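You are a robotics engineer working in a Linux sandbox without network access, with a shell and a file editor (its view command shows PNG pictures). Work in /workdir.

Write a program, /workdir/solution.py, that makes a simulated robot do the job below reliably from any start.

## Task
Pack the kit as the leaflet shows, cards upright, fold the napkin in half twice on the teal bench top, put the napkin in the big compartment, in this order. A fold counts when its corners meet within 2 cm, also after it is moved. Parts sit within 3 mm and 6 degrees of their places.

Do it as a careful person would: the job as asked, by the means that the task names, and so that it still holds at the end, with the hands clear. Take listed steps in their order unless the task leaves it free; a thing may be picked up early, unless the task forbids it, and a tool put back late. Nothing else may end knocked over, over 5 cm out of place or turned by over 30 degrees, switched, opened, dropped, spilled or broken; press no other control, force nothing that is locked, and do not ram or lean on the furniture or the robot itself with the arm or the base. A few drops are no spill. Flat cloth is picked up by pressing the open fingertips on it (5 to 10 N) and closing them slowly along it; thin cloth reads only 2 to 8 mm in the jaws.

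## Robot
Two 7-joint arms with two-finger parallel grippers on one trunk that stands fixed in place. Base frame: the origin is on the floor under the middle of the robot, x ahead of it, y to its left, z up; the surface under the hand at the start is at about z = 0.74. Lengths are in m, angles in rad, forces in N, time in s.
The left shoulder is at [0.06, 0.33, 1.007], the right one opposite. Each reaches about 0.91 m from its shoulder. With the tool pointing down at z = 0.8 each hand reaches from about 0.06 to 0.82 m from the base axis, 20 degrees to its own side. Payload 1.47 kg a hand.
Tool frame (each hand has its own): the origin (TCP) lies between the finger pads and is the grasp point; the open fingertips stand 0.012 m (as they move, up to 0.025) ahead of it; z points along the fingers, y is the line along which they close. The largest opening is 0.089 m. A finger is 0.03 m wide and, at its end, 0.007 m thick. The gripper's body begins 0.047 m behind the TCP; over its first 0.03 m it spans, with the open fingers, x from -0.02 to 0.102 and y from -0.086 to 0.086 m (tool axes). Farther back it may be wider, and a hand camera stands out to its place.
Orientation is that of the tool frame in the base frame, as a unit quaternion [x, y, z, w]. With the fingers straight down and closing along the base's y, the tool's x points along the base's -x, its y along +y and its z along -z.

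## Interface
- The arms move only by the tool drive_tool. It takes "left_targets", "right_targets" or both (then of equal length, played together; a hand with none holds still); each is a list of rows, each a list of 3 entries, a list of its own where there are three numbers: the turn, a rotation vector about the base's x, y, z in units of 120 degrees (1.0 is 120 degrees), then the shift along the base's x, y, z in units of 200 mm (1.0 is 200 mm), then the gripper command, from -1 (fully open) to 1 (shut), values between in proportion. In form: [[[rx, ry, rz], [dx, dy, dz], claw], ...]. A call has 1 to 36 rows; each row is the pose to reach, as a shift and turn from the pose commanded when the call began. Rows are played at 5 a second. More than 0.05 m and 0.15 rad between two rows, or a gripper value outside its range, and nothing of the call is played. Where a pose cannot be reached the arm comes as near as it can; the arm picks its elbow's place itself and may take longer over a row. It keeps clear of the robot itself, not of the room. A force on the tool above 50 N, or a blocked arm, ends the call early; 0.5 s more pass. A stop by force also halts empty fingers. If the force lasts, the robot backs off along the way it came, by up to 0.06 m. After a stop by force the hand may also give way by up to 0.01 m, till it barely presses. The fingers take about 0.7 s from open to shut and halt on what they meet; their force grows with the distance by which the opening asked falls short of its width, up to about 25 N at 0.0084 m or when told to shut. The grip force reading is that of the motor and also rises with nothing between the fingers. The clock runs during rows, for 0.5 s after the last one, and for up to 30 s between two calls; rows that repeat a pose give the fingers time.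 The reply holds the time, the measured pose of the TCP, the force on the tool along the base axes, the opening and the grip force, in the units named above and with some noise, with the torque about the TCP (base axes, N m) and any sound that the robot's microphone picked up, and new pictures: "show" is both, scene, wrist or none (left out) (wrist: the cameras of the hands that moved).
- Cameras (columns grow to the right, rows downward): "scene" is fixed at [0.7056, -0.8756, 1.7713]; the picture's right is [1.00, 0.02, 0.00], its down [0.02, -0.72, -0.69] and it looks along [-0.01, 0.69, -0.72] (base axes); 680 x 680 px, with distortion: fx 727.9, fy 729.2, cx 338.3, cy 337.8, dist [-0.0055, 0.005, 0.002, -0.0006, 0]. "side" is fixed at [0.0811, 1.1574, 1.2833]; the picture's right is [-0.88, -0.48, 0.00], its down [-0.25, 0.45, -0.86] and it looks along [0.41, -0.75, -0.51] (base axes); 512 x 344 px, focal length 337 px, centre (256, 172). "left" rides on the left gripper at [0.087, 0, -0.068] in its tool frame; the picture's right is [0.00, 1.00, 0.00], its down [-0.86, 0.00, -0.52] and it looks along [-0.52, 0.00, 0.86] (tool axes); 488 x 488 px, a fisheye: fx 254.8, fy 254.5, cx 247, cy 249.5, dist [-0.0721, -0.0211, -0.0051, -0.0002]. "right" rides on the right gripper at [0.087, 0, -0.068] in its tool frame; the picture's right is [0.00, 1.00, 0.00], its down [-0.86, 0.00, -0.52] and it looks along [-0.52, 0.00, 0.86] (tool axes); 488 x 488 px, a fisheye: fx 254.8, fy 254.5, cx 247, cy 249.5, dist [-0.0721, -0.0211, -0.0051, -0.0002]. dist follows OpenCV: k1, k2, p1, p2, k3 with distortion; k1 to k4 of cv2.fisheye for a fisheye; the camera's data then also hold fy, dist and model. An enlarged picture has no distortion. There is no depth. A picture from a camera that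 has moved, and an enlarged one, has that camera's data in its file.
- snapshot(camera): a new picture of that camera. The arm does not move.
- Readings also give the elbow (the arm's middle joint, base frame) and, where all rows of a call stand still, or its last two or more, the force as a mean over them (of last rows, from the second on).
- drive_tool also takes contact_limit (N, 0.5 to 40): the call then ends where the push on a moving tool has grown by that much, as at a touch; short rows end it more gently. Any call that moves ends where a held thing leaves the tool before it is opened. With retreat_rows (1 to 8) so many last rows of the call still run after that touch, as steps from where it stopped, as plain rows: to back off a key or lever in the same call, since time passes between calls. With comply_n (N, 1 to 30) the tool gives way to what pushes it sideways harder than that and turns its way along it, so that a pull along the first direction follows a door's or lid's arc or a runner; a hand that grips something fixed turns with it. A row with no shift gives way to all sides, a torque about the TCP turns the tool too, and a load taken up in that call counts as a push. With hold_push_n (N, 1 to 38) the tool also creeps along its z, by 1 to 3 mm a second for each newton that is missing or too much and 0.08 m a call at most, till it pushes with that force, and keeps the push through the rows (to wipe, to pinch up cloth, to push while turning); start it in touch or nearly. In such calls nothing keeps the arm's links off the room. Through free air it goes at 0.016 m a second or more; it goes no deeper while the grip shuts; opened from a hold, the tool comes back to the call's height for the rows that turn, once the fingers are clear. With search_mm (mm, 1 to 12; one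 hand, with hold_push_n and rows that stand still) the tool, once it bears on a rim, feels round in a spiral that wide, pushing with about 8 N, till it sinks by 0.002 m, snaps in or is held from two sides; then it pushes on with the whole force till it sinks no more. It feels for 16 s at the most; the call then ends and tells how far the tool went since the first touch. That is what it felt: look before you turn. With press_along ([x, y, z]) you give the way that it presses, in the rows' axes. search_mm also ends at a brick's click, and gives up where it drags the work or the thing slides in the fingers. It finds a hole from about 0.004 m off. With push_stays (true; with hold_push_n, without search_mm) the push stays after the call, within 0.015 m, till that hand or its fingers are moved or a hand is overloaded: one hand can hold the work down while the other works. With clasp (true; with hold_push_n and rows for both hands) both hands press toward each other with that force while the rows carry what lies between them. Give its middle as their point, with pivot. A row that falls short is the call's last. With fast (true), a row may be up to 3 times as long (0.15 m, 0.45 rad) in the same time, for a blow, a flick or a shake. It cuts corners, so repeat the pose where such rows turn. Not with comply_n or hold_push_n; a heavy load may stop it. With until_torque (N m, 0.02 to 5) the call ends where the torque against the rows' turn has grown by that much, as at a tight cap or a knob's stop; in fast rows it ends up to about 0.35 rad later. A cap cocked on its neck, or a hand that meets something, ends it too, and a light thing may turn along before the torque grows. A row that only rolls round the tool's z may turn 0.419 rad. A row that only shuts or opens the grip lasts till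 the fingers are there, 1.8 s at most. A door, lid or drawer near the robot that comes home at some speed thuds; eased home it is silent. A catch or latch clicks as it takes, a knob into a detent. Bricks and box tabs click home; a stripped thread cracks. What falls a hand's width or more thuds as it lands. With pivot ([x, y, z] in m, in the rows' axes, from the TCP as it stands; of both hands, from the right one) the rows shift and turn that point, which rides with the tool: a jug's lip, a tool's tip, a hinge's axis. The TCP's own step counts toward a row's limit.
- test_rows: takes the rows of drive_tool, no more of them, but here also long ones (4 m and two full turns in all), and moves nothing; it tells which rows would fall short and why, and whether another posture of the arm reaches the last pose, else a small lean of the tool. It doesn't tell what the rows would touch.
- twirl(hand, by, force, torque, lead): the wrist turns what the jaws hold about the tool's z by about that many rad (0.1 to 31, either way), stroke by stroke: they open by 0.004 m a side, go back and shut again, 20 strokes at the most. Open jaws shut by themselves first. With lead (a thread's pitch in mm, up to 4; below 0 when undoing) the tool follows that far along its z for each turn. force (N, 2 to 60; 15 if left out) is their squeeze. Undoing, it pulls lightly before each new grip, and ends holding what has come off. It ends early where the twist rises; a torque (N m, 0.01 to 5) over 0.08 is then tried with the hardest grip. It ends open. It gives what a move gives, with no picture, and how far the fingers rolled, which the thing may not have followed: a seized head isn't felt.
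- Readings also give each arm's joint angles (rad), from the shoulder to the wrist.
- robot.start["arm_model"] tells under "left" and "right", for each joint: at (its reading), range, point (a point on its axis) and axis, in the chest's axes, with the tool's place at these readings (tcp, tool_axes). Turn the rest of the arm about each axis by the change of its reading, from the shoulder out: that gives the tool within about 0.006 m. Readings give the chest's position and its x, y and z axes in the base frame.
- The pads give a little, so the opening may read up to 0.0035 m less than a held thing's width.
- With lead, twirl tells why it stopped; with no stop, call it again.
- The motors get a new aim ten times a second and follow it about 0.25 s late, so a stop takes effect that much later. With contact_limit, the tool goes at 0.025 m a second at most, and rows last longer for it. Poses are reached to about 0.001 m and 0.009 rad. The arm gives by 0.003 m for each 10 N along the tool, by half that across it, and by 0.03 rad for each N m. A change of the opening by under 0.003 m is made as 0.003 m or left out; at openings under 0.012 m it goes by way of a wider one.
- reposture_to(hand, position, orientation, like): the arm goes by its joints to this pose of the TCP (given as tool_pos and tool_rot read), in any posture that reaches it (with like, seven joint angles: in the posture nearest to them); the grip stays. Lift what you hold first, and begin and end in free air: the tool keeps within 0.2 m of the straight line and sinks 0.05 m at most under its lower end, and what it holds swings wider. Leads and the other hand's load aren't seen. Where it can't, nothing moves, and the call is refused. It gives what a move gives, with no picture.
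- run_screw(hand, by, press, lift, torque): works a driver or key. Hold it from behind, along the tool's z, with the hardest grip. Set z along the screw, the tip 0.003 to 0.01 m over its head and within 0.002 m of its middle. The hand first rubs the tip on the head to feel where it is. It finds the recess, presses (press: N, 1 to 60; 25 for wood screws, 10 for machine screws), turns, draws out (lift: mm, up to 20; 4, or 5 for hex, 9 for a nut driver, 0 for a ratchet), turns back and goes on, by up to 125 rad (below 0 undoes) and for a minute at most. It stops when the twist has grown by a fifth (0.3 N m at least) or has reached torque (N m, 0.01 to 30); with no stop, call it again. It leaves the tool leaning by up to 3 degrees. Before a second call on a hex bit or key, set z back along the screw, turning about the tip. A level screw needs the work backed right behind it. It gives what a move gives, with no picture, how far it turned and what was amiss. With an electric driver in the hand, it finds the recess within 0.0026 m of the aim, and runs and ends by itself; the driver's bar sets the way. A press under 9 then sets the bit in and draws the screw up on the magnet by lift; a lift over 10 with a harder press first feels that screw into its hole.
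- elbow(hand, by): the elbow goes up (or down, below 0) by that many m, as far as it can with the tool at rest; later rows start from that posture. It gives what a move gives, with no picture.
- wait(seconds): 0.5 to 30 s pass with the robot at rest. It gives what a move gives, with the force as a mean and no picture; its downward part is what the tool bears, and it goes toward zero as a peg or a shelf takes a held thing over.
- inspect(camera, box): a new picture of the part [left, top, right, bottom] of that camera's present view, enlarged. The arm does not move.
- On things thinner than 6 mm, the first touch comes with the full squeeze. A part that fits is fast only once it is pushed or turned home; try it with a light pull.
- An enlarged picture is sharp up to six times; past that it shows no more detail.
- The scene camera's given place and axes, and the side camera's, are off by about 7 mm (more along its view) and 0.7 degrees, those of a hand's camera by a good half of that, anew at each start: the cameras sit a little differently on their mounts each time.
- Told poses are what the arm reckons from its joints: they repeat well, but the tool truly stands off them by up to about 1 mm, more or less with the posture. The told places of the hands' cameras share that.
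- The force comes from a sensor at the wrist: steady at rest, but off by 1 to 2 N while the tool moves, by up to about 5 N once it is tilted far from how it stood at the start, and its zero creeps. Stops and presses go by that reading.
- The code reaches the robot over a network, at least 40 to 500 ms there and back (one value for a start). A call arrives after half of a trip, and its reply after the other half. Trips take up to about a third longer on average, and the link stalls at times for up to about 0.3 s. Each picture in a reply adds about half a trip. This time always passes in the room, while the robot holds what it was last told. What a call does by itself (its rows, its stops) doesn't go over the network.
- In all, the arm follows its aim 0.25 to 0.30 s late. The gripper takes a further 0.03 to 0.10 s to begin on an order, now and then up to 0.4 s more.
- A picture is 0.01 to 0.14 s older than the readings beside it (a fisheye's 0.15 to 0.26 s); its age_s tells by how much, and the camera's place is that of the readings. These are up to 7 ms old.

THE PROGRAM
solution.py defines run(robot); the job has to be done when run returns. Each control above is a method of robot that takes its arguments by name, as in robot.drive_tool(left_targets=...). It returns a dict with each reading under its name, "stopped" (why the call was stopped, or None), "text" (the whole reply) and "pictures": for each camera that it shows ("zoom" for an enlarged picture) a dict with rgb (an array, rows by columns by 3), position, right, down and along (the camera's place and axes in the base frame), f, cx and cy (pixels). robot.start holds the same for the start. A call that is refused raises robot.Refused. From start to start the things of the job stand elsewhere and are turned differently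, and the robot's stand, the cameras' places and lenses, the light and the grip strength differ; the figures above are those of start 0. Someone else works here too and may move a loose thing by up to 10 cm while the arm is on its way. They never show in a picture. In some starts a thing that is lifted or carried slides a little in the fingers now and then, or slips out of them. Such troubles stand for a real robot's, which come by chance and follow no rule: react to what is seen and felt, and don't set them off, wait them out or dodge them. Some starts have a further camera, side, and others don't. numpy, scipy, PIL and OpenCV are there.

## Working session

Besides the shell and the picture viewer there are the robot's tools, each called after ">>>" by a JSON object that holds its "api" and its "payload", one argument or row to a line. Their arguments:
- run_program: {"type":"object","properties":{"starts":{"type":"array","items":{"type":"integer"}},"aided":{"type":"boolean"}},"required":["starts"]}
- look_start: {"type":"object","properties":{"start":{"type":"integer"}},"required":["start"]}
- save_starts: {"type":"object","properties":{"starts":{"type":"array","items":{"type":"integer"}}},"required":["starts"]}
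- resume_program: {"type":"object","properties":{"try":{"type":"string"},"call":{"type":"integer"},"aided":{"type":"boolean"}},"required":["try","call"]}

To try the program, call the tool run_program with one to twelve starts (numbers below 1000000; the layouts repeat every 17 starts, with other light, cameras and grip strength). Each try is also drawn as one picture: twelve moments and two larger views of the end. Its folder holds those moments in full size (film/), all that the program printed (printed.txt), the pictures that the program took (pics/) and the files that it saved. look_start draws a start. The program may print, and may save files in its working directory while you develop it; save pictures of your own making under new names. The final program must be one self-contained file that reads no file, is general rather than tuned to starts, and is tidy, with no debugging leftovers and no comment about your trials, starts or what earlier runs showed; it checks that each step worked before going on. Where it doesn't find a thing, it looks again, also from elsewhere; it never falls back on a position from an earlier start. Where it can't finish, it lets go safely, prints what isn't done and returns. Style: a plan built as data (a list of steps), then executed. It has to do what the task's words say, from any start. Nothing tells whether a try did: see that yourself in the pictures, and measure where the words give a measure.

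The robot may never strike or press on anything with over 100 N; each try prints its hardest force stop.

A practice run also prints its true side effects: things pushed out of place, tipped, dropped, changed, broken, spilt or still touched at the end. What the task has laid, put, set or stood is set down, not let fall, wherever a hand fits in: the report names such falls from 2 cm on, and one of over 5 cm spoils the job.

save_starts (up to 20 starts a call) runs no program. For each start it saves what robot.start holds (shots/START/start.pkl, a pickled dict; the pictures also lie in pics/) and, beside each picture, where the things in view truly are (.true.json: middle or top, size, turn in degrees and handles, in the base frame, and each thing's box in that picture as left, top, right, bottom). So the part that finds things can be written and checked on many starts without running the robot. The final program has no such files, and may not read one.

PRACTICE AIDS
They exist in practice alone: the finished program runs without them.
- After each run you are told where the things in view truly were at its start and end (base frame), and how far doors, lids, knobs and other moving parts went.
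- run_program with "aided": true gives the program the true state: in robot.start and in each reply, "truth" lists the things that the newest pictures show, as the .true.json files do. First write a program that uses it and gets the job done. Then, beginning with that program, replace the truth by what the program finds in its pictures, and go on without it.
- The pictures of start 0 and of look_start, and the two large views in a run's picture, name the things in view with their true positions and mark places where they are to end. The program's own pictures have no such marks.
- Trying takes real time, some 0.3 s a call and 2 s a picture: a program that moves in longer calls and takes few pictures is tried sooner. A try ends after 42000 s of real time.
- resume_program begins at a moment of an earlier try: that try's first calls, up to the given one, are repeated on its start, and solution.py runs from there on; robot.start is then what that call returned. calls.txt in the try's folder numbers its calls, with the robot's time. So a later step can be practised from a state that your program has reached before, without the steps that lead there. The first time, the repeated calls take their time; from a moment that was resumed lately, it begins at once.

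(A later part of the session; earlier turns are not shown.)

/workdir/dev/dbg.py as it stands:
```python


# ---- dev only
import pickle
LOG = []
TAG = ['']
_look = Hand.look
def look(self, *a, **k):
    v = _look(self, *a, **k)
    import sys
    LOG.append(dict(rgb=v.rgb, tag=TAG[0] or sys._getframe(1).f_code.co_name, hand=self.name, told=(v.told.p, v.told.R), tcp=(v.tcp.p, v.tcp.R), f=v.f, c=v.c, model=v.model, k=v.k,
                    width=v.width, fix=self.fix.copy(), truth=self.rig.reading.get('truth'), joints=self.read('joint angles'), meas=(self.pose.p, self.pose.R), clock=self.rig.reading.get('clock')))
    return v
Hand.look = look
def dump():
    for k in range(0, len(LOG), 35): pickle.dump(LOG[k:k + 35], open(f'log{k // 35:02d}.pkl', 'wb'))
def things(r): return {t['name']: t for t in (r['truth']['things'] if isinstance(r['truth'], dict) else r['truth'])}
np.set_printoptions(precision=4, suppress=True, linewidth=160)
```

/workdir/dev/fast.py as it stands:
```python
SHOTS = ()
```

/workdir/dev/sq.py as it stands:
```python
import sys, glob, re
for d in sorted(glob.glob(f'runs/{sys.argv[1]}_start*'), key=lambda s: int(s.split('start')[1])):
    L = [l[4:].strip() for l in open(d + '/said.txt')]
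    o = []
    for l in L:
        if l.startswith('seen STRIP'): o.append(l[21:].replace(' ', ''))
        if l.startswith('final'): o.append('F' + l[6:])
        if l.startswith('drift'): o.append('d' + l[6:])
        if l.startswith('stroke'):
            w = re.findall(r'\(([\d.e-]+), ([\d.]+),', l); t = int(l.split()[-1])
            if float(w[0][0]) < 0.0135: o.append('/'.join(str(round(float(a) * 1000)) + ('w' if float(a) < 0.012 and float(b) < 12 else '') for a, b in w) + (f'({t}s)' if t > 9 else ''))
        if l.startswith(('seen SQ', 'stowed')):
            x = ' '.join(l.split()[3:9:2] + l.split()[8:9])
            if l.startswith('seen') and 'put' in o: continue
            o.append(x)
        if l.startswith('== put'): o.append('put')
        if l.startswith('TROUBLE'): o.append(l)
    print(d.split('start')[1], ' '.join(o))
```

>>> {"api": "run_program", "payload": {
  "starts": [81,82,83,84,85,86,87,88],
  "aided": true
}}

```text
start 81: the program ran to its end; ended at 841 s after 563 calls; force stops 0; side effects: none; picture: runs/089_start81/film.png
truly, at the start (base frame, m): gift box middle [0.539, -0.045, 0.758], turned -94.0 degrees; dill seed jar middle [0.846, -0.418, 0.773], turned -64.0 degrees; mustard seed jar middle [0.859, -0.278, 0.773], turned 66.0 degrees; chilli flake jar middle [0.42, -0.447, 0.773], turned 81.0 degrees; peppercorn jar middle [0.653, -0.426, 0.773], turned 119.0 degrees; garlic bulb middle [0.432, -0.336, 0.766], turned 50.0 degrees; salt pot middle [0.341, -0.279, 0.769], turned -44.0 degrees; vinegar bottle middle [0.591, -0.415, 0.793], turned -179.0 degrees; wooden tamper middle [0.747, -0.411, 0.785], turned 158.0 degrees; box divider middle [0.546, -0.238, 0.767], turned 6.0 degrees; gift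 card middle [0.715, -0.22, 0.773], turned 6.0 degrees; kit price ticket middle [0.669, -0.351, 0.769], turned -52.0 degrees; napkin middle [0.547, 0.282, 0.742], its own corners [[0.361, 0.395, 0.741], [0.434, 0.098, 0.741], [0.734, 0.166, 0.741], [0.658, 0.471, 0.741]], 92% lying open; teal bench top top [0.613, 0.09, 0.74], turned -90.0 degrees; big compartment top [0.483, -0.041, 0.746], turned -94.0 degrees; cup tread middle [0.488, -0.81, 0.746], turned -90.0 degrees
truly, at the end (base frame, m): gift box middle [0.539, -0.045, 0.758], turned -93.0 degrees; dill seed jar middle [0.632, 0.029, 0.779], turned -38.0 degrees; mustard seed jar middle [0.63, -0.024, 0.779], turned 73.0 degrees; chilli flake jar middle [0.626, -0.077, 0.779], turned 108.0 degrees; peppercorn jar middle [0.624, -0.129, 0.779], turned 146.0 degrees; garlic bulb middle [0.689, 0.026, 0.772], turned 103.0 degrees; salt pot middle [0.685, -0.028, 0.775], turned -7.0 degrees; vinegar bottle middle [0.683, -0.081, 0.799], turned -142.0 degrees; wooden tamper middle [0.679, -0.134, 0.791], turned -165.0 degrees; box divider middle [0.595, -0.048, 0.769], turned 87.0 degrees; gift card middle [0.371, 0.001, 0.773], turned 87.0 degrees; kit price ticket middle [0.362, -0.091, 0.769], turned -93.0 degrees; napkin middle [0.472, -0.039, 0.754], its own corners [[0.403, 0.035, 0.747], [0.419, 0.04, 0.749], [0.412, 0.037, 0.749], [0.402, 0.031, 0.747]], 21% lying open; teal bench top top [0.613, 0.09, 0.74], turned -90.0 degrees; big compartment top [0.483, -0.041, 0.746], turned -93.0 degrees; cup tread middle [0.488, -0.81, 0.746], turned -90.0 degrees

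start 82: the program ran to its end; ended at 873 s after 566 calls; force stops 0; side effects: none; picture: runs/089_start82/film.png
truly, at the start (base frame, m): gift box middle [0.596, -0.058, 0.758], turned -92.0 degrees; dill seed jar middle [0.568, -0.393, 0.773], turned 87.0 degrees; mustard seed jar middle [0.349, -0.262, 0.773], turned 153.0 degrees; chilli flake jar middle [0.718, -0.356, 0.773], turned -125.0 degrees; peppercorn jar middle [0.459, -0.272, 0.773], turned 100.0 degrees; garlic bulb middle [0.634, -0.376, 0.766], turned -5.0 degrees; salt pot middle [0.63, -0.299, 0.769], turned -148.0 degrees; vinegar bottle middle [0.804, -0.395, 0.793], turned -172.0 degrees; wooden tamper middle [0.383, -0.347, 0.785], turned -41.0 degrees; box divider middle [0.573, -0.215, 0.767], turned 0.0 degrees; gift card middle [0.743, -0.214, 0.773], turned 0.0 degrees; kit price ticket middle [0.859, -0.208, 0.769], turned -95.0 degrees; napkin middle [0.635, 0.311, 0.742], its own corners [[0.459, 0.44, 0.741], [0.507, 0.137, 0.741], [0.812, 0.179, 0.741], [0.762, 0.49, 0.741]], 93% lying open; teal bench top top [0.613, 0.09, 0.74], turned -90.0 degrees; big compartment top [0.54, -0.056, 0.746], turned -92.0 degrees; cup tread middle [0.488, -0.81, 0.746], turned -90.0 degrees
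truly, at the end (base frame, m): gift box middle [0.596, -0.058, 0.758], turned -92.0 degrees; dill seed jar middle [0.688, 0.02, 0.779], turned 145.0 degrees; mustard seed jar middle [0.685, -0.034, 0.779], turned 142.0 degrees; chilli flake jar middle [0.683, -0.087, 0.779], turned -106.0 degrees; peppercorn jar middle [0.682, -0.141, 0.779], turned 108.0 degrees; garlic bulb middle [0.742, 0.017, 0.772], turned -44.0 degrees; salt pot middle [0.742, -0.035, 0.775], turned -130.0 degrees; vinegar bottle middle [0.739, -0.089, 0.799], turned -154.0 degrees; wooden tamper middle [0.738, -0.142, 0.791], turned -3.0 degrees; box divider middle [0.651, -0.059, 0.769], turned 88.0 degrees; gift card middle [0.423, -0.016, 0.773], turned 88.0 degrees; kit price ticket middle [0.421, -0.11, 0.769], turned -92.0 degrees; napkin middle [0.522, -0.053, 0.756], its own corners [[0.453, 0.004, 0.747], [0.447, 0.017, 0.749], [0.445, 0.013, 0.748], [0.45, 0.002, 0.747]], 21% lying open; teal bench top top [0.613, 0.09, 0.74], turned -90.0 degrees; big compartment top [0.54, -0.056, 0.746], turned -92.0 degrees; cup tread middle [0.488, -0.81, 0.746], turned -90.0 degrees

start 83: the program ran to its end; ended at 934 s after 593 calls; force stops 0; side effects: none; picture: runs/089_start83/film.png
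truly, at the start (base frame, m): gift box middle [0.616, -0.059, 0.758], turned -90.0 degrees; dill seed jar middle [0.904, -0.138, 0.773], turned -79.0 degrees; mustard seed jar middle [0.374, -0.208, 0.773], turned -154.0 degrees; chilli flake jar middle [0.464, -0.326, 0.773], turned -51.0 degrees; peppercorn jar middle [0.669, -0.356, 0.773], turned 107.0 degrees; garlic bulb middle [0.55, -0.31, 0.766], turned -27.0 degrees; salt pot middle [0.635, -0.285, 0.769], turned 35.0 degrees; vinegar bottle middle [0.533, -0.427, 0.793], turned -173.0 degrees; wooden tamper middle [0.32, -0.292, 0.785], turned 84.0 degrees; box divider middle [0.544, -0.213, 0.767], turned -1.0 degrees; gift card middle [0.714, -0.215, 0.773], turned -1.0 degrees; kit price ticket middle [0.731, -0.381, 0.769], turned -96.0 degrees; napkin middle [0.559, 0.305, 0.742], its own corners [[0.377, 0.425, 0.741], [0.44, 0.125, 0.741], [0.742, 0.182, 0.741], [0.677, 0.49, 0.741]], 93% lying open; teal bench top top [0.613, 0.09, 0.74], turned -90.0 degrees; big compartment top [0.56, -0.058, 0.746], turned -90.0 degrees; divider rack middle [0.599, -0.213, 0.748], turned -1.0 degrees
truly, at the end (base frame, m): gift box middle [0.623, -0.062, 0.758], turned -91.0 degrees; dill seed jar middle [0.713, 0.015, 0.779], turned -101.0 degrees; mustard seed jar middle [0.711, -0.038, 0.779], turned -86.0 degrees; chilli flake jar middle [0.71, -0.09, 0.779], turned -42.0 degrees; peppercorn jar middle [0.71, -0.144, 0.779], turned 117.0 degrees; garlic bulb middle [0.767, 0.015, 0.772], turned -23.0 degrees; salt pot middle [0.767, -0.038, 0.775], turned 54.0 degrees; vinegar bottle middle [0.767, -0.092, 0.799], turned -134.0 degrees; wooden tamper middle [0.765, -0.144, 0.791], turned 103.0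 degrees; box divider middle [0.677, -0.063, 0.769], turned 89.0 degrees; gift card middle [0.452, -0.022, 0.773], turned 89.0 degrees; kit price ticket middle [0.447, -0.117, 0.769], turned -91.0 degrees; napkin middle [0.543, -0.058, 0.754], its own corners [[0.48, 0.019, 0.747], [0.489, 0.023, 0.749], [0.479, 0.02, 0.749], [0.479, 0.018, 0.748]], 21% lying open; teal bench top top [0.613, 0.09, 0.74], turned -90.0 degrees; big compartment top [0.567, -0.061, 0.746], turned -91.0 degrees; cup tread middle [0.488, -0.81, 0.746], turned -90.0 degrees

start 84: the program ran to its end; ended at 839 s after 553 calls; force stops 1, the hardest at 50 N; side effects: none; picture: runs/089_start84/film.png
truly, at the start (base frame, m): gift box middle [0.621, -0.134, 0.758], turned -94.0 degrees; dill seed jar middle [0.443, -0.386, 0.773], turned 58.0 degrees; mustard seed jar middle [0.481, -0.544, 0.773], turned 55.0 degrees; chilli flake jar middle [0.851, -0.415, 0.773], turned 173.0 degrees; peppercorn jar middle [0.49, -0.447, 0.773], turned 52.0 degrees; garlic bulb middle [0.681, -0.391, 0.766], turned 88.0 degrees; salt pot middle [0.313, -0.372, 0.769], turned 44.0 degrees; vinegar bottle middle [0.824, -0.316, 0.793], turned -100.0 degrees; wooden tamper middle [0.642, -0.473, 0.785], turned 61.0 degrees; box divider middle [0.528, -0.31, 0.767], turned 1.0 degrees; gift card middle [0.698, -0.305, 0.773], turned 1.0 degrees; kit price ticket middle [0.743, -0.399, 0.769], turned -82.0 degrees; napkin middle [0.617, 0.219, 0.742], its own corners [[0.451, 0.359, 0.741], [0.478, 0.054, 0.741], [0.784, 0.075, 0.741], [0.756, 0.389, 0.741]], 93% lying open; teal bench top top [0.613, -0.01, 0.74], turned -90.0 degrees; big compartment top [0.565, -0.13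, 0.746], turned -94.0 degrees; divider rack middle [0.583, -0.308, 0.748], turned 1.0 degrees
truly, at the end (base frame, m): gift box middle [0.62, -0.133, 0.758], turned -94.0 degrees; dill seed jar middle [0.714, -0.059, 0.779], turned 84.0 degrees; mustard seed jar middle [0.71, -0.113, 0.779], turned 101.0 degrees; chilli flake jar middle [0.707, -0.165, 0.779], turned -136.0 degrees; peppercorn jar middle [0.704, -0.217, 0.779], turned 99.0 degrees; garlic bulb middle [0.768, -0.062, 0.772], turned 112.0 degrees; salt pot middle [0.766, -0.116, 0.775], turned 113.0 degrees; vinegar bottle middle [0.762, -0.169, 0.799], turned -84.0 degrees; wooden tamper middle [0.76, -0.222, 0.791], turned 97.0 degrees; box divider middle [0.676, -0.136, 0.769], turned 86.0 degrees; gift card middle [0.452, -0.085, 0.773], turned 86.0 degrees; kit price ticket middle [0.446, -0.179, 0.769], turned -94.0 degrees; napkin middle [0.558, -0.128, 0.75], its own corners [[0.492, -0.045, 0.747], [0.501, -0.043, 0.749], [0.49, -0.047, 0.749], [0.491, -0.047, 0.747]], 24% lying open; teal bench top top [0.613, -0.01, 0.74], turned -90.0 degrees; big compartment top [0.565, -0.129, 0.746], turned -94.0 degrees; cup tread middle [0.488, -0.91, 0.746], turned -90.0 degrees

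start 85: the program ran to its end; ended at 701 s after 422 calls; force stops 0; side effects: none; picture: runs/089_start85/film.png
truly, at the start (base frame, m): gift box middle [0.646, 0.064, 0.758], turned -89.0 degrees; dill seed jar middle [0.852, -0.324, 0.773], turned 113.0 degrees; mustard seed jar middle [0.646, -0.213, 0.773], turned -30.0 degrees; chilli flake jar middle [0.744, -0.319, 0.773], turned -59.0 degrees; peppercorn jar middle [0.513, -0.295, 0.773], turned 111.0 degrees; garlic bulb middle [0.748, -0.182, 0.766], turned 120.0 degrees; salt pot middle [0.579, -0.267, 0.769], turned -10.0 degrees; vinegar bottle middle [0.74, -0.253, 0.793], turned 151.0 degrees; wooden tamper middle [0.379, -0.115, 0.785], turned -33.0 degrees; box divider middle [0.63, -0.123, 0.767], turned 0.0 degrees; gift card middle [0.8, -0.122, 0.773], turned 0.0 degrees; kit price ticket middle [0.899, -0.119, 0.769], turned -76.0 degrees; napkin middle [0.617, 0.405, 0.742], its own corners [[0.417, 0.49, 0.741], [0.532, 0.207, 0.741], [0.819, 0.317, 0.741], [0.699, 0.609, 0.741]], 93% lying open; teal bench top top [0.663, 0.19, 0.74], turned -90.0 degrees; big compartment top [0.59, 0.063, 0.746], turned -89.0 degrees; cup tread middle [0.538, -0.71, 0.746], turned -90.0 degrees
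truly, at the end (base frame, m): gift box middle [0.646, 0.063, 0.758], turned -89.0 degrees; dill seed jar middle [0.852, -0.324, 0.773], turned 113.0 degrees; mustard seed jar middle [0.646, -0.213, 0.773], turned -30.0 degrees; chilli flake jar middle [0.744, -0.319, 0.773], turned -59.0 degrees; peppercorn jar middle [0.513, -0.295, 0.773], turned 111.0 degrees; garlic bulb middle [0.787, 0.145, 0.772], turned 141.0 degrees; salt pot middle [0.79, 0.092, 0.775], turned -29.0 degrees; vinegar bottle middle [0.791, 0.039, 0.799], turned 142.0 degrees; wooden tamper middle [0.385, -0.116, 0.785], turned -37.0 degrees; box divider middle [0.701, 0.064, 0.769], turned -89.0 degrees; gift card middle [0.8, -0.122, 0.773], turned 0.0 degrees; kit price ticket middle [0.899, -0.119, 0.769], turned -76.0 degrees; napkin middle [0.573, 0.062, 0.752], its own corners [[0.502, 0.135, 0.747], [0.512, 0.144, 0.749], [0.5, 0.14, 0.749], [0.5, 0.134, 0.747]], 23% lying open; teal bench top top [0.663, 0.19, 0.74], turned -90.0 degrees; big compartment top [0.59, 0.062, 0.746], turned -89.0 degrees; cup tread middle [0.538, -0.71, 0.746], turned -90.0 degrees
TROUBLE pack the tamper the tamper slipped out of the fingers

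start 86: the program ran to its end; ended at 1089 s after 598 calls; force stops 0; side effects: none; picture: runs/089_start86/film.png
truly, at the start (base frame, m): gift box middle [0.61, -0.001, 0.758], turned -91.0 degrees; dill seed jar middle [0.83, -0.345, 0.773], turned 126.0 degrees; mustard seed jar middle [0.333, -0.166, 0.773], turned 85.0 degrees; chilli flake jar middle [0.607, -0.228, 0.773], turned -103.0 degrees; peppercorn jar middle [0.505, -0.236, 0.773], turned 97.0 degrees; garlic bulb middle [0.425, -0.362, 0.766], turned -34.0 degrees; salt pot middle [0.545, -0.326, 0.769], turned -143.0 degrees; vinegar bottle middle [0.655, -0.311, 0.793], turned 87.0 degrees; wooden tamper middle [0.759, -0.345, 0.785], turned -44.0 degrees; box divider middle [0.639, -0.154, 0.767], turned 0.0 degrees; gift card middle [0.809, -0.154, 0.773], turned 0.0 degrees; kit price ticket middle [0.71, -0.23, 0.769], turned -117.0 degrees; napkin middle [0.607, 0.375, 0.742], its own corners [[0.41, 0.469, 0.741], [0.513, 0.181, 0.741], [0.805, 0.278, 0.741], [0.699, 0.575, 0.741]], 92% lying open; teal bench top top [0.613, 0.14, 0.74], turned -90.0 degrees; big compartment top [0.554, -0.001, 0.746], turned -91.0 degrees; cup tread middle [0.488, -0.76, 0.746], turned -90.0 degrees
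truly, at the end (base frame, m): gift box middle [0.611, -0.001, 0.758], turned -91.0 degrees; dill seed jar middle [0.701, 0.078, 0.779], turned 155.0 degrees; mustard seed jar middle [0.7, 0.025, 0.779], turned 144.0 degrees; chilli flake jar middle [0.699, -0.027, 0.779], turned -84.0 degrees; peppercorn jar middle [0.698, -0.082, 0.779], turned 96.0 degrees; garlic bulb middle [0.755, 0.077, 0.772], turned 30.0 degrees; salt pot middle [0.756, 0.023, 0.775], turned -114.0 degrees; vinegar bottle middle [0.755, -0.03, 0.799], turned 106.0 degrees; wooden tamper middle [0.754, -0.083, 0.791], turned -15.0 degrees; box divider middle [0.666, -0.002, 0.769], turned 89.0 degrees; gift card middle [0.438, 0.038, 0.773], turned 89.0 degrees; kit price ticket middle [0.438, -0.057, 0.769], turned -91.0 degrees; napkin middle [0.535, 0.002, 0.753], its own corners [[0.494, 0.073, 0.747], [0.476, 0.077, 0.751], [0.478, 0.076, 0.75], [0.467, 0.078, 0.747]], 22% lying open; teal bench top top [0.613, 0.14, 0.74], turned -90.0 degrees; big compartment top [0.555, 0.0, 0.746], turned -91.0 degrees; cup tread middle [0.488, -0.76, 0.746], turned -90.0 degrees

start 87: the program ran to its end; ended at 913 s after 567 calls; force stops 0; side effects: none; picture: runs/089_start87/film.png
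truly, at the start (base frame, m): gift box middle [0.568, 0.052, 0.758], turned -92.0 degrees; dill seed jar middle [0.302, -0.126, 0.773], turned 165.0 degrees; mustard seed jar middle [0.623, -0.242, 0.773], turned 55.0 degrees; chilli flake jar middle [0.612, -0.331, 0.773], turned 174.0 degrees; peppercorn jar middle [0.555, -0.254, 0.773], turned 91.0 degrees; garlic bulb middle [0.38, -0.127, 0.766], turned 72.0 degrees; salt pot middle [0.54, -0.164, 0.769], turned -179.0 degrees; vinegar bottle middle [0.884, -0.172, 0.793], turned -49.0 degrees; wooden tamper middle [0.701, -0.195, 0.785], turned 160.0 degrees; box divider middle [0.595, -0.109, 0.767], turned -1.0 degrees; gift card middle [0.765, -0.112, 0.773], turned -1.0 degrees; kit price ticket middle [0.794, -0.246, 0.769], turned -89.0 degrees; napkin middle [0.586, 0.447, 0.742], its own corners [[0.391, 0.543, 0.741], [0.49, 0.254, 0.741], [0.783, 0.348, 0.741], [0.68, 0.645, 0.741]], 93% lying open; teal bench top top [0.613, 0.19, 0.74], turned -90.0 degrees; big compartment top [0.512, 0.054, 0.746], turned -92.0 degrees; divider rack middle [0.65, -0.11, 0.748], turned -1.0 degrees
truly, at the end (base frame, m): gift box middle [0.569, 0.05, 0.758], turned -92.0 degrees; dill seed jar middle [0.661, 0.127, 0.779], turned -138.0 degrees; mustard seed jar middle [0.659, 0.074, 0.779], turned 83.0 degrees; chilli flake jar middle [0.657, 0.02, 0.779], turned -159.0 degrees; peppercorn jar middle [0.655, -0.033, 0.779], turned 109.0 degrees; garlic bulb middle [0.716, 0.125, 0.772], turned 105.0 degrees; salt pot middle [0.715, 0.072, 0.775], turned -151.0 degrees; vinegar bottle middle [0.714, 0.018, 0.799], turned -61.0 degrees; wooden tamper middle [0.711, -0.034, 0.791], turned 178.0 degrees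; box divider middle [0.625, 0.048, 0.769], turned 88.0 degrees; gift card middle [0.399, 0.091, 0.773], turned 88.0 degrees; kit price ticket middle [0.395, -0.002, 0.769], turned -92.0 degrees; napkin middle [0.5, 0.06, 0.752], its own corners [[0.454, 0.132, 0.747], [0.436, 0.141, 0.748], [0.45, 0.145, 0.747], [0.427, 0.132, 0.747]], 24% lying open; teal bench top top [0.613, 0.19, 0.74], turned -90.0 degrees; big compartment top [0.514, 0.052, 0.746], turned -92.0 degrees; cup tread middle [0.488, -0.71, 0.746], turned -90.0 degrees

start 88: the program ran to its end; ended at 898 s after 587 calls; force stops 0; side effects: none; picture: runs/089_start88/film.png
truly, at the start (base frame, m): gift box middle [0.51, -0.08, 0.758], turned -89.0 degrees; dill seed jar middle [0.599, -0.325, 0.773], turned 15.0 degrees; mustard seed jar middle [0.759, -0.476, 0.773], turned -62.0 degrees; chilli flake jar middle [0.596, -0.38, 0.773], turned 160.0 degrees; peppercorn jar middle [0.459, -0.283, 0.773], turned -54.0 degrees; garlic bulb middle [0.687, -0.356, 0.766], turned -167.0 degrees; salt pot middle [0.444, -0.487, 0.769], turned 60.0 degrees; vinegar bottle middle [0.577, -0.497, 0.793], turned 111.0 degrees; wooden tamper middle [0.905, -0.324, 0.785], turned 159.0 degrees; box divider middle [0.629, -0.261, 0.767], turned 0.0 degrees; gift card middle [0.799, -0.258, 0.773], turned 0.0 degrees; kit price ticket middle [0.759, -0.338, 0.769], turned -105.0 degrees; napkin middle [0.637, 0.262, 0.742], its own corners [[0.471, 0.403, 0.741], [0.497, 0.098, 0.741], [0.803, 0.117, 0.741], [0.777, 0.431, 0.741]], 93% lying open; teal bench top top [0.613, 0.04, 0.74], turned -90.0 degrees; big compartment top [0.454, -0.081, 0.746], turned -89.0 degrees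; divider rack middle [0.684, -0.26, 0.748], turned 0.0 degrees
truly, at the end (base frame, m): gift box middle [0.511, -0.08, 0.758], turned -89.0 degrees; dill seed jar middle [0.597, 0.001, 0.779], turned 86.0 degrees; mustard seed jar middle [0.598, -0.053, 0.779], turned -6.0 degrees; chilli flake jar middle [0.6, -0.106, 0.779], turned -170.0 degrees; peppercorn jar middle [0.601, -0.159, 0.779], turned -43.0 degrees; garlic bulb middle [0.653, 0.002, 0.772], turned -167.0 degrees; salt pot middle [0.654, -0.052, 0.775], turned 101.0 degrees; vinegar bottle middle [0.656, -0.106, 0.799], turned 152.0 degrees; wooden tamper middle [0.656, -0.157, 0.791], turned -130.0 degrees; box divider middle [0.566, -0.079, 0.769], turned 91.0 degrees; gift card middle [0.338, -0.047, 0.773], turned 91.0 degrees; kit price ticket middle [0.337, -0.14, 0.769], turned -89.0 degrees; napkin middle [0.441, -0.077, 0.752], its own corners [[0.371, 0.0, 0.747], [0.378, 0.002, 0.752], [0.377, 0.004, 0.75], [0.369, -0.006, 0.747]], 23% lying open; teal bench top top [0.613, 0.04, 0.74], turned -90.0 degrees; big compartment top [0.455, -0.081, 0.746], turned -89.0 degrees; cup tread middle [0.488, -0.86, 0.746], turned -90.0 degrees
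```

```bash
cd /workdir; r=$(ls runs | tail -1 | cut -c1-3); python3 dev/sq.py $r; grep -h short runs/${r}_*/said.txt | tr '\n' ' '
```

```text
81 2/2 A[-6,0]B[-7,-6] 11/7w F[2.9,-6.1] 6w/8 F[-0.8,0.1] [14,23,21] [-8,-14,-10] 27 0.24 7w [5,16,15] [-4,-9,-5] 19 0.24 put 7/7 [7,16,16] [-3,-10,-6] 19 0.21
82 2/2 A[-6,-1]B[-8,-6] 5/12 F[-1.1,-4.9] [6,7,5] [-4,-13,-10] 15 0.25 put 6/10 [2,-3,-6] [-4,-15,-13] 15 0.21
83 2w/2 A[-3,-2]B[-4,0] 7w/9 F[-0.6,1.3] [10,11,8] [-5,-7,-3] 14 0.24 2 [7,7,4] [-3,-4,0] 8 0.24 put 6/6 [10,10,9] [-3,-5,-4] 11 0.21
84 2/5w A[-6,0]B[-8,-6] 6/8w F[-0.3,-4.9] [8,10,8] [-4,-5,-2] 12 0.25 0 2 [8,10,7] [-2,-4,-1] 11 0.25 put 6/11 [11,10,9] [-5,-5,-3] 12 0.24
85 TROUBLE the tamper slipped out of the fingers 2w/2 A[-5,-1]B[-4,-1] 6w/7 F[-1.3,1.1] [7,7,5] [-5,-12,-9] 14 0.25 put 13/6 [12,12,10] [-4,-10,-9] 16 0.23
86 3w/4w A[-5,-1]B[-7,-6] 11/11 F[0.2,0.1] [11,15,-41] [-8,-2,2] 56 0.26 2 [3,6,-51] [-2,4,8] 57 0.26 put 7/6 [-2,9,-18] [-1,1,-4] 27 0.22
87 2/2 A[-4,0]B[-3,2] 3/3 F[0.7,7.8] [-1,14,11] [2,-10,-8] 19 0.25 7 [-14,10,9] [6,-11,-10] 30 0.25 put 6w/10 [-14,9,-18] [5,-9,-8] 27 0.24
88 2/2 A[-7,0]B[-7,-4] 4/3 F[-3.8,2.6] [18,16,15] [-8,-10,-6] 19 0.25 8 [6,15,15] [1,-9,-5] 18 0.25 put 7/12 [1,9,7] [2,-8,-2] 13 0.23
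 97 short 18.81  94 short 7.31  92 short 9.41  87 short 9.56  62 short 6.65  92 short 14.55  92 short 10.83  91 short 15.54 
```

```bash
cd /workdir && wc -l dev/p[0-9]_*.py dev/dbg.py dev/pk.py dev/full.py dev/fast.py && cat dev/p0_base.py dev/p1_hand.py
```

```text
  222 dev/p0_base.py
  206 dev/p1_hand.py
  191 dev/p2_edges.py
  107 dev/p3_kit.py
  162 dev/p4_parts.py
   86 dev/p5_plan.py
  318 dev/p6_pack.py
   92 dev/p7_napkin.py
  308 dev/p8_fold.py
   42 dev/p9_job.py
   18 dev/dbg.py
   19 dev/pk.py
   54 dev/full.py
    1 dev/fast.py
 1826 total
from functools import cached_property

import cv2
import numpy as np
from scipy.spatial.transform import Rotation

HANDS = ('left', 'right')
BENCH = 0.74
MM = 0.001
UP = np.array([0.0, 0.0, 1.0])
EYE = np.array([0.087, 0.0, -0.068])      # the hand camera in the tool frame
GAZE = np.array([-0.516, 0.0, 0.857])     # its line of sight
OPEN = 0.0887
CRUISE = BENCH + 0.2                      # the TCP's least height on its way
rad = np.radians
norm = np.linalg.norm


class Trouble(Exception):
    """A step that cannot be finished."""


class Slipped(Trouble):
    """What was held has left the fingers."""


class Moved(Trouble):
    """A thing is no longer where it was seen."""


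# ---------------------------------------------------------------- geometry

def turn(vector):
    return cv2.Rodrigues(np.array(vector, float))[0]


def turn_of(matrix):
    return Rotation.from_matrix(matrix).as_rotvec()


def wrap(angle, period=2 * np.pi):
    return (angle + period / 2) % period - period / 2


def heading(angle):
    return np.array([np.cos(angle), np.sin(angle), 0.0])


def bearing(vector):
    return np.arctan2(vector[1], vector[0])


def unit(vectors):
    return vectors / (norm(vectors, axis=-1, keepdims=True) + 1e-12)


class Pose:
    """A place and an attitude; pose @ other chains two, pose(points) maps points."""

    def __init__(self, p=(0, 0, 0), R=np.eye(3)):
        self.p, self.R = np.array(p, float), np.array(R, float)

    def __matmul__(self, other):
        return Pose(self(other.p), self.R @ other.R)

    def __call__(self, points):
        return np.asarray(points, float) @ self.R.T + self.p

    def __add__(self, shift):
        return Pose(self.p + shift, self.R)

    def inv(self):
        return Pose(-self.p @ self.R, self.R.T)

    def nudged(self, x):
        """Shifted by x[:3] and turned by x[3:], both in its own axes."""
        return self @ Pose(x[:3], turn(x[3:6]))

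    def at_height(self, z):
        return Pose([self.p[0], self.p[1], z], self.R)

    def toward(self, other, share):
        return Pose(self.p + share * (other.p - self.p), turn(share * turn_of(other.R @ self.R.T)) @ self.R)

    def gap(self, other):
        return norm(other.p - self.p), norm(turn_of(other.R @ self.R.T))

    @property
    def yaw(self):
        return bearing(self.R[:, 0])


def upright(p, yaw=0.0):
    return Pose(p, turn([0, 0, yaw]))


def tool(p, yaw, tilt=0.0):
    """A tool pose: the camera stands out toward yaw, and the fingers lean that way by tilt."""
    return Pose(p, turn([0, 0, yaw]) @ turn([0, -tilt, 0]) @ np.diag([1.0, -1.0, -1.0]))


def viewpoint(target, yaw, tilt, distance):
    """The tool pose whose camera looks straight at the target."""
    R = tool(target, yaw, tilt).R
    return Pose(np.asarray(target) - R @ (GAZE * distance + EYE), R)


def overhead(target, yaw, height, tilt=0.17):
    """The tool pose whose camera stands straight over the target."""
    R = tool(target, yaw, tilt).R
    return Pose(np.asarray(target) + height * UP - R @ EYE, R)


def corners(low, high):
    return np.array([[x, y, z] for x in (low[0], high[0]) for y in (low[1], high[1]) for z in (low[2], high[2])])


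# ---------------------------------------------------------------- cameras

class View:
    """A picture, its lens, and the poses of the camera and of the hand that took it."""

    def __init__(self, data, hand=None, tcp=None, width=OPEN):
        self.rgb = data['rgb']
        u, _, vt = np.linalg.svd(np.array([data['right'], data['down'], data['along']], float).T)
        self.told = self.eye = Pose(data['position'], u @ vt)
        self.f = np.array([data['f'], data.get('fy', data['f'])])
        self.c = np.array([data['cx'], data['cy']]) - 0.5
        self.model, self.k = data.get('model'), data.get('dist')
        self.hand, self.tcp, self.width = hand, tcp, width

    def bend(self, angle):
        a2 = angle * angle
        return angle * (1 + a2 * (self.k[0] + a2 * (self.k[1] + a2 * (self.k[2] + a2 * self.k[3]))))

    def project(self, points, eye=None):
        eye = eye or self.eye
        local = (np.asarray(points, float) - eye.p) @ eye.R
        xy, z = local[..., :2], local[..., 2:]
        if self.model == 'fisheye':
            r = norm(xy, axis=-1, keepdims=True) + 1e-12
            return xy / r * self.bend(np.minimum(np.arctan2(r, z), 1.35)) * self.f + self.c
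        return xy / np.maximum(z, 1e-4) * self.f + self.c

    def inside(self, pixels, margin=3):
        ok = (pixels.min(-1) > margin) & (pixels[..., 0] < self.rgb.shape[1] - 1 - margin)
        ok &= pixels[..., 1] < self.rgb.shape[0] - 1 - margin
        return ok & (norm(pixels - self.c, axis=-1) < 236 - margin) if self.model == 'fisheye' else ok


def sample(image, pixels):
    """The image's values at an array of pixel positions."""
    flat = np.clip(pixels, -9, 9000).reshape(-1, 2).astype(np.float32)
    count = len(flat)
    flat = np.concatenate([flat, np.zeros((-count % 1024 or 1024, 2), np.float32)]).reshape(-1, 1024, 2)
    values = cv2.remap(image, flat, None, cv2.INTER_LINEAR)
    return values.reshape(-1, *image.shape[2:])[:count].reshape(*pixels.shape[:-1], *image.shape[2:])


# ---------------------------------------------------------------- arms

class Linkage:
    """The joints of one arm, to tell which poses it reaches and in which posture."""

    def __init__(self, model, chest):
        self.zero = np.array(model['at'])
        self.limits = np.array(model['range'])
        self.points = chest(model['point'])
        self.axes = unit(np.array(model['axis'])) @ chest.R.T
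        self.tcp = chest @ Pose(model['tcp'], np.array(model['tool_axes']).T)
        self.shoulder = self.points[0]

    def forward(self, joints):
        """The tool's pose, and the points and axes of the joints."""
        R, p, points, axes = np.eye(3), np.zeros(3), [], []
        for point, axis, angle in zip(self.points, self.axes, joints - self.zero):
            points.append(R @ point + p)
            axes.append(R @ axis)
            R = R @ turn(axis * angle)
            p = points[-1] - R @ point
        return Pose(p, R) @ self.tcp, np.array(points), np.array(axes)

    def spare(self, pose):
        """How much reach is left at this pose, with the wrist on the shoulder's side."""
        way = self.shoulder - pose([0, 0, -0.247])
        along = way @ pose.R[:, 2]
        return 0.649 - np.hypot(along, norm(way - along * pose.R[:, 2]) - 0.076)

    def azimuth(self, point):
        return bearing(np.asarray(point) - self.shoulder)

    def eased(self, pose, spare=0.015):
        """The pose, leaning about the fingertips away from the shoulder as far as the reach needs."""
        tips, leaning = pose([0, 0, 0.023]), pose
        axis = heading(self.azimuth(pose.p) - np.pi / 2)
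        for angle in np.arange(0.01, 0.9, 0.01):
            if self.spare(leaning) >= spare:
                break
            leaning = Pose(tips, turn(angle * axis)) @ (pose + -tips)
        return leaning

    def swing(self, pose):
        """How far the hand is turned from pointing its camera away from the shoulder."""
        return wrap(pose.yaw - self.azimuth(pose.p))

    def posture(self, pose):
        """Joint angles for the pose with the elbow up and the wrist unflipped, or None."""
        start = self.azimuth(pose.p)
        joints = np.array([start * self.axes[0, 2], 0.2, 0, 1.6, 0, 1.2, -self.swing(pose)])
        weights = np.array([1, 1, 0.6, 1, 0.6, 1, 1.5])
        for step in range(70):
            now, points, axes = self.forward(joints)
            error = np.concatenate([pose.p - now.p, 0.3 * turn_of(pose.R @ now.R.T)])
            if step > 35 and norm(error) < 1e-4:
                inside = (joints > self.limits[:, 0] + 0.12) & (joints < self.limits[:, 1] - 0.12)
                return joints if inside.all() else None
            J = np.vstack([np.cross(axes, now.p - points).T, 0.3 * axes.T]) * weights
            inverse = J.T @ np.linalg.inv(J @ J.T + 2e-4 * np.eye(6))
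            wish = -0.3 * joints * [0, 0, 1, 0, 1, 0, 0] * (step < 35)
            change = weights * (inverse @ (error - J @ wish) + wish)
            joints = joints + change * min(1, 0.3 / (abs(change).max() + 1e-9))
        return None


def claw_for(width):
    return float(np.clip(1 - 2 * width / 0.0893, -1, 1))


def easing(count):
    shares = np.arange(1, count + 1) / count
    return shares - 0.2 * np.sin(2 * np.pi * shares) / (2 * np.pi)


def between(start, goals, pace, arm=0.2):
    """Poses from start through the goals, at most pace apart, easing in and out of each leg."""
    poses = []
    for goal in goals:
        length, angle = start.gap(goal)
        count = int(np.ceil(1.2 * max(length / pace, angle / min(0.14, pace / arm), 1e-6)))
        poses += [start.toward(goal, share) for share in easing(count)]
        start = goal
    return poses


def row(start, pose, claw):
    return [(turn_of(pose.R @ start.R.T) / rad(120)).tolist(), ((pose.p - start.p) / 0.2).tolist(), float(claw)]


class Hand:
    """One arm with its gripper and camera."""

    def __init__(self, rig, name):
        start = rig.robot.start
        self.rig, self.robot, self.name = rig, rig.robot, name
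        chest = Pose(start['chest position'], np.array(start['chest axes']).T)
        self.arm = Linkage(start['arm_model'][name], chest)
        self.side = 1 if name == 'left' else -1
        self.rest = tool([0.4, 0.6 * self.side, 1.05], 0.6 * self.side, 0.1)
        self.claw = -1.0
        self.lens = View(start['pictures'][name])
        self.mount = self.pose.inv() @ self.lens.told
        self.fix = np.zeros(6)

    def read(self, what):
        return np.array(self.rig.reading[f'{self.name}_{what}'])

    @property
    def pose(self):
        return Pose(self.read('tool_pos'), Rotation.from_quat(self.read('tool_rot')).as_matrix())

    @property
    def width(self):
        return float(self.read('gripper_width'))

    def play(self, poses, claws=None, **options):
        return self.rig.play({self: poses}, {self: claws} if claws is not None else {}, **options)

    def move(self, *goals, pace=0.045, hold=0, **options):
        return self.play(between(self.pose, goals, pace) + [goals[-1]] * hold, **options)

    def route(self, goal, height=CRUISE):
        """Three stations to the goal: up clear of the bench, half way round, and over the goal."""
        first, last = (pose.at_height(max(pose.p[2], height)) for pose in (self.pose, goal))
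        half = first.toward(last, 0.5)
        swings = self.arm.swing(first), self.arm.swing(last)
        if abs(swings[0] - swings[1]) > 2:
            half = tool(half.p, self.arm.azimuth(half.p) + np.mean(swings))
        return [self.arm.eased(pose) for pose in (first, half, last)]

    def travel(self, stations, pace=0.045):
        """Goes through the stations in short legs, and undoes any twist that the upper arm gathers on the way."""
        for station in stations:
            start = self.pose
            count = int(start.gap(station)[0] / 0.22) + 1
            for k in range(count):
                pose = self.arm.eased(start.toward(station, (k + 1) / count))
                stopped = self.move(pose, pace=pace)
                if self.wound and 'left the tool' not in (stopped or ''):
                    stopped = self.unwind(pose)
                if stopped and 'out of reach' not in stopped:
                    return stopped
        return stopped

    def go(self, goal, hold=0):
        """Takes the empty hand to the goal over the tops of things."""
        self.travel(self.route(goal))
        return self.move(goal, hold=hold)

    @property
    def wound(self):
        joints = self.read('joint angles')
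        return abs(joints[2]) > (1.0 if joints[1] < 0.3 else 1.6) or abs(joints[4]) > 2.1

    def unwind(self, goal):
        """Rises, takes a plain posture well over the goal, and comes down on it."""
        high = self.arm.eased(goal.at_height(max(goal.p[2], BENCH + 0.27)))
        self.move(self.arm.eased(self.pose.at_height(high.p[2])))
        before = self.read('joint angles')
        ok = self.reposture(high)
        say(' UNWIND', self.name, ok, np.degrees(before).round(), np.degrees(self.read('joint angles')).round())
        return self.move(high, goal)

    def grip(self, width):
        """Sets the opening; a width of 0 squeezes with the full force."""
        return self.rig.grip([self], width)

    def reposture(self, pose):
        joints = self.arm.posture(pose)
        if joints is None:
            return False
        try:
            self.rig.note(self.robot.reposture_to(
                hand=self.name, position=pose.p.tolist(), like=joints.tolist(),
                orientation=Rotation.from_matrix(pose.R).as_quat().tolist()))
        except self.robot.Refused:
            return False
        return True

    def park(self):
        if self.pose.gap(self.rest)[0] > 0.02:
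            self.go(self.rest)

    def look(self, points=None, pad=5):
        """A new picture from this hand: the whole fisheye, or enlarged round the points."""
        if points is None:
            data = self.rig.note(self.robot.snapshot(camera=self.name))['pictures'][self.name]
        else:
            pixels = self.lens.project(points, (self.pose @ self.mount).nudged(self.fix))
            middle = np.clip((pixels.min(0) + pixels.max(0)) / 2, 60, 428)
            half = np.clip(np.ptp(pixels, axis=0).max() / 2 + pad, 30, 150)
            box = np.clip([middle - half, middle + half], 0, 488).ravel().astype(int).tolist()
            data = self.rig.note(self.robot.inspect(camera=self.name, box=box))['pictures']['zoom']
        view = View(data, self, None, self.width)
        view.tcp = view.told @ self.mount.inv()
        view.eye = view.told.nudged(self.fix)
        return view


class Rig:
    """The robot with its latest readings."""

    def __init__(self, robot):
        self.robot, self.reading = robot, dict(robot.start)
        self.left, self.right = self.hands = [Hand(self, name) for name in HANDS]

    def other(self, hand):
        return self.left if hand is self.right else self.right

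    def note(self, reply):
        self.reading.update(reply)
        return reply

    def play(self, paths, claws, **options):
        """Drives each hand through its poses, one a row; tells why that ended early, if it did."""
        starts = {hand: hand.pose for hand in paths}
        steps = {hand: [(starts[hand], hand.claw)] for hand in paths}
        for k, poses in enumerate(zip(*paths.values())):
            gaps = np.array([steps[hand][-1][0].gap(pose) for hand, pose in zip(paths, poses)])
            count = int((gaps / [0.049, 0.147]).max()) + 1
            for hand, pose in zip(paths, poses):
                last, claw = steps[hand][-1][0], claws[hand][k] if hand in claws else hand.claw
                steps[hand] += [(last.toward(pose, (j + 1) / count), claw) for j in range(count)]
        for first in range(1, max(map(len, steps.values())), 36):
            rows = {}
            for hand in paths:
                part = steps[hand][first:first + 36]
                rows[hand.name + '_targets'] = [row(starts[hand], pose, claw) for pose, claw in part]
                starts[hand], hand.claw = part[-1]
            reply = self.note(self.robot.drive_tool(**rows, **options))
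            short = [str(value) for key, value in reply.items() if 'out of reach' in key]
            if reply['stopped'] or short:
                return reply['stopped'] or 'out of reach: ' + short[0]
        return None

    def move(self, goals, pace=0.045, hold=0, **options):
        """Moves the hands together, each through its own list of goals."""
        paths = {hand: [hand.pose] for hand in goals}
        for leg in zip(*goals.values()):
            count = max(len(between(paths[hand][-1], [goal], pace)) for hand, goal in zip(goals, leg))
            for hand, goal in zip(goals, leg):
                paths[hand] += [paths[hand][-1].toward(goal, share) for share in easing(count)]
        return self.play({hand: path[1:] + path[-1:] * hold for hand, path in paths.items()}, {}, **options)

    def go(self, goals, hold=0):
        """Takes the hands to their goals over the tops of things."""
        return self.move({hand: hand.route(goal) + [goal] for hand, goal in goals.items()}, hold=hold)

    def grip(self, hands, width, rows=2):
        return self.play({hand: [hand.pose] * rows for hand in hands}, {hand: [claw_for(width)] * rows for hand in hands})

    def carry(self, grips, frames):
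        """Takes the hands along with a moving frame, in which grips gives their poses."""
        return self.play({hand: [hand.arm.eased(frame @ grip) for frame in frames] for hand, grip in grips.items()}, {})

    def wake(self):
        for hand in self.hands:
            hand.reposture(hand.rest)

    def withdraw(self):
        """Sets down whatever the hands still hold, lets go of it, and parks them."""
        holding = [hand for hand in self.hands if hand.claw > 0.95 and hand.width > 0.001]
        if holding:
            drop = min(hand.pose.p[2] for hand in holding) - BENCH - 0.03
            self.move({hand: [hand.pose + -max(drop, 0.001) * UP] for hand in holding}, pace=0.006, contact_limit=4)
        for hand in holding:
            hand.grip(min(hand.width + 0.012, OPEN))
        for hand in self.hands:
            hand.park()
```

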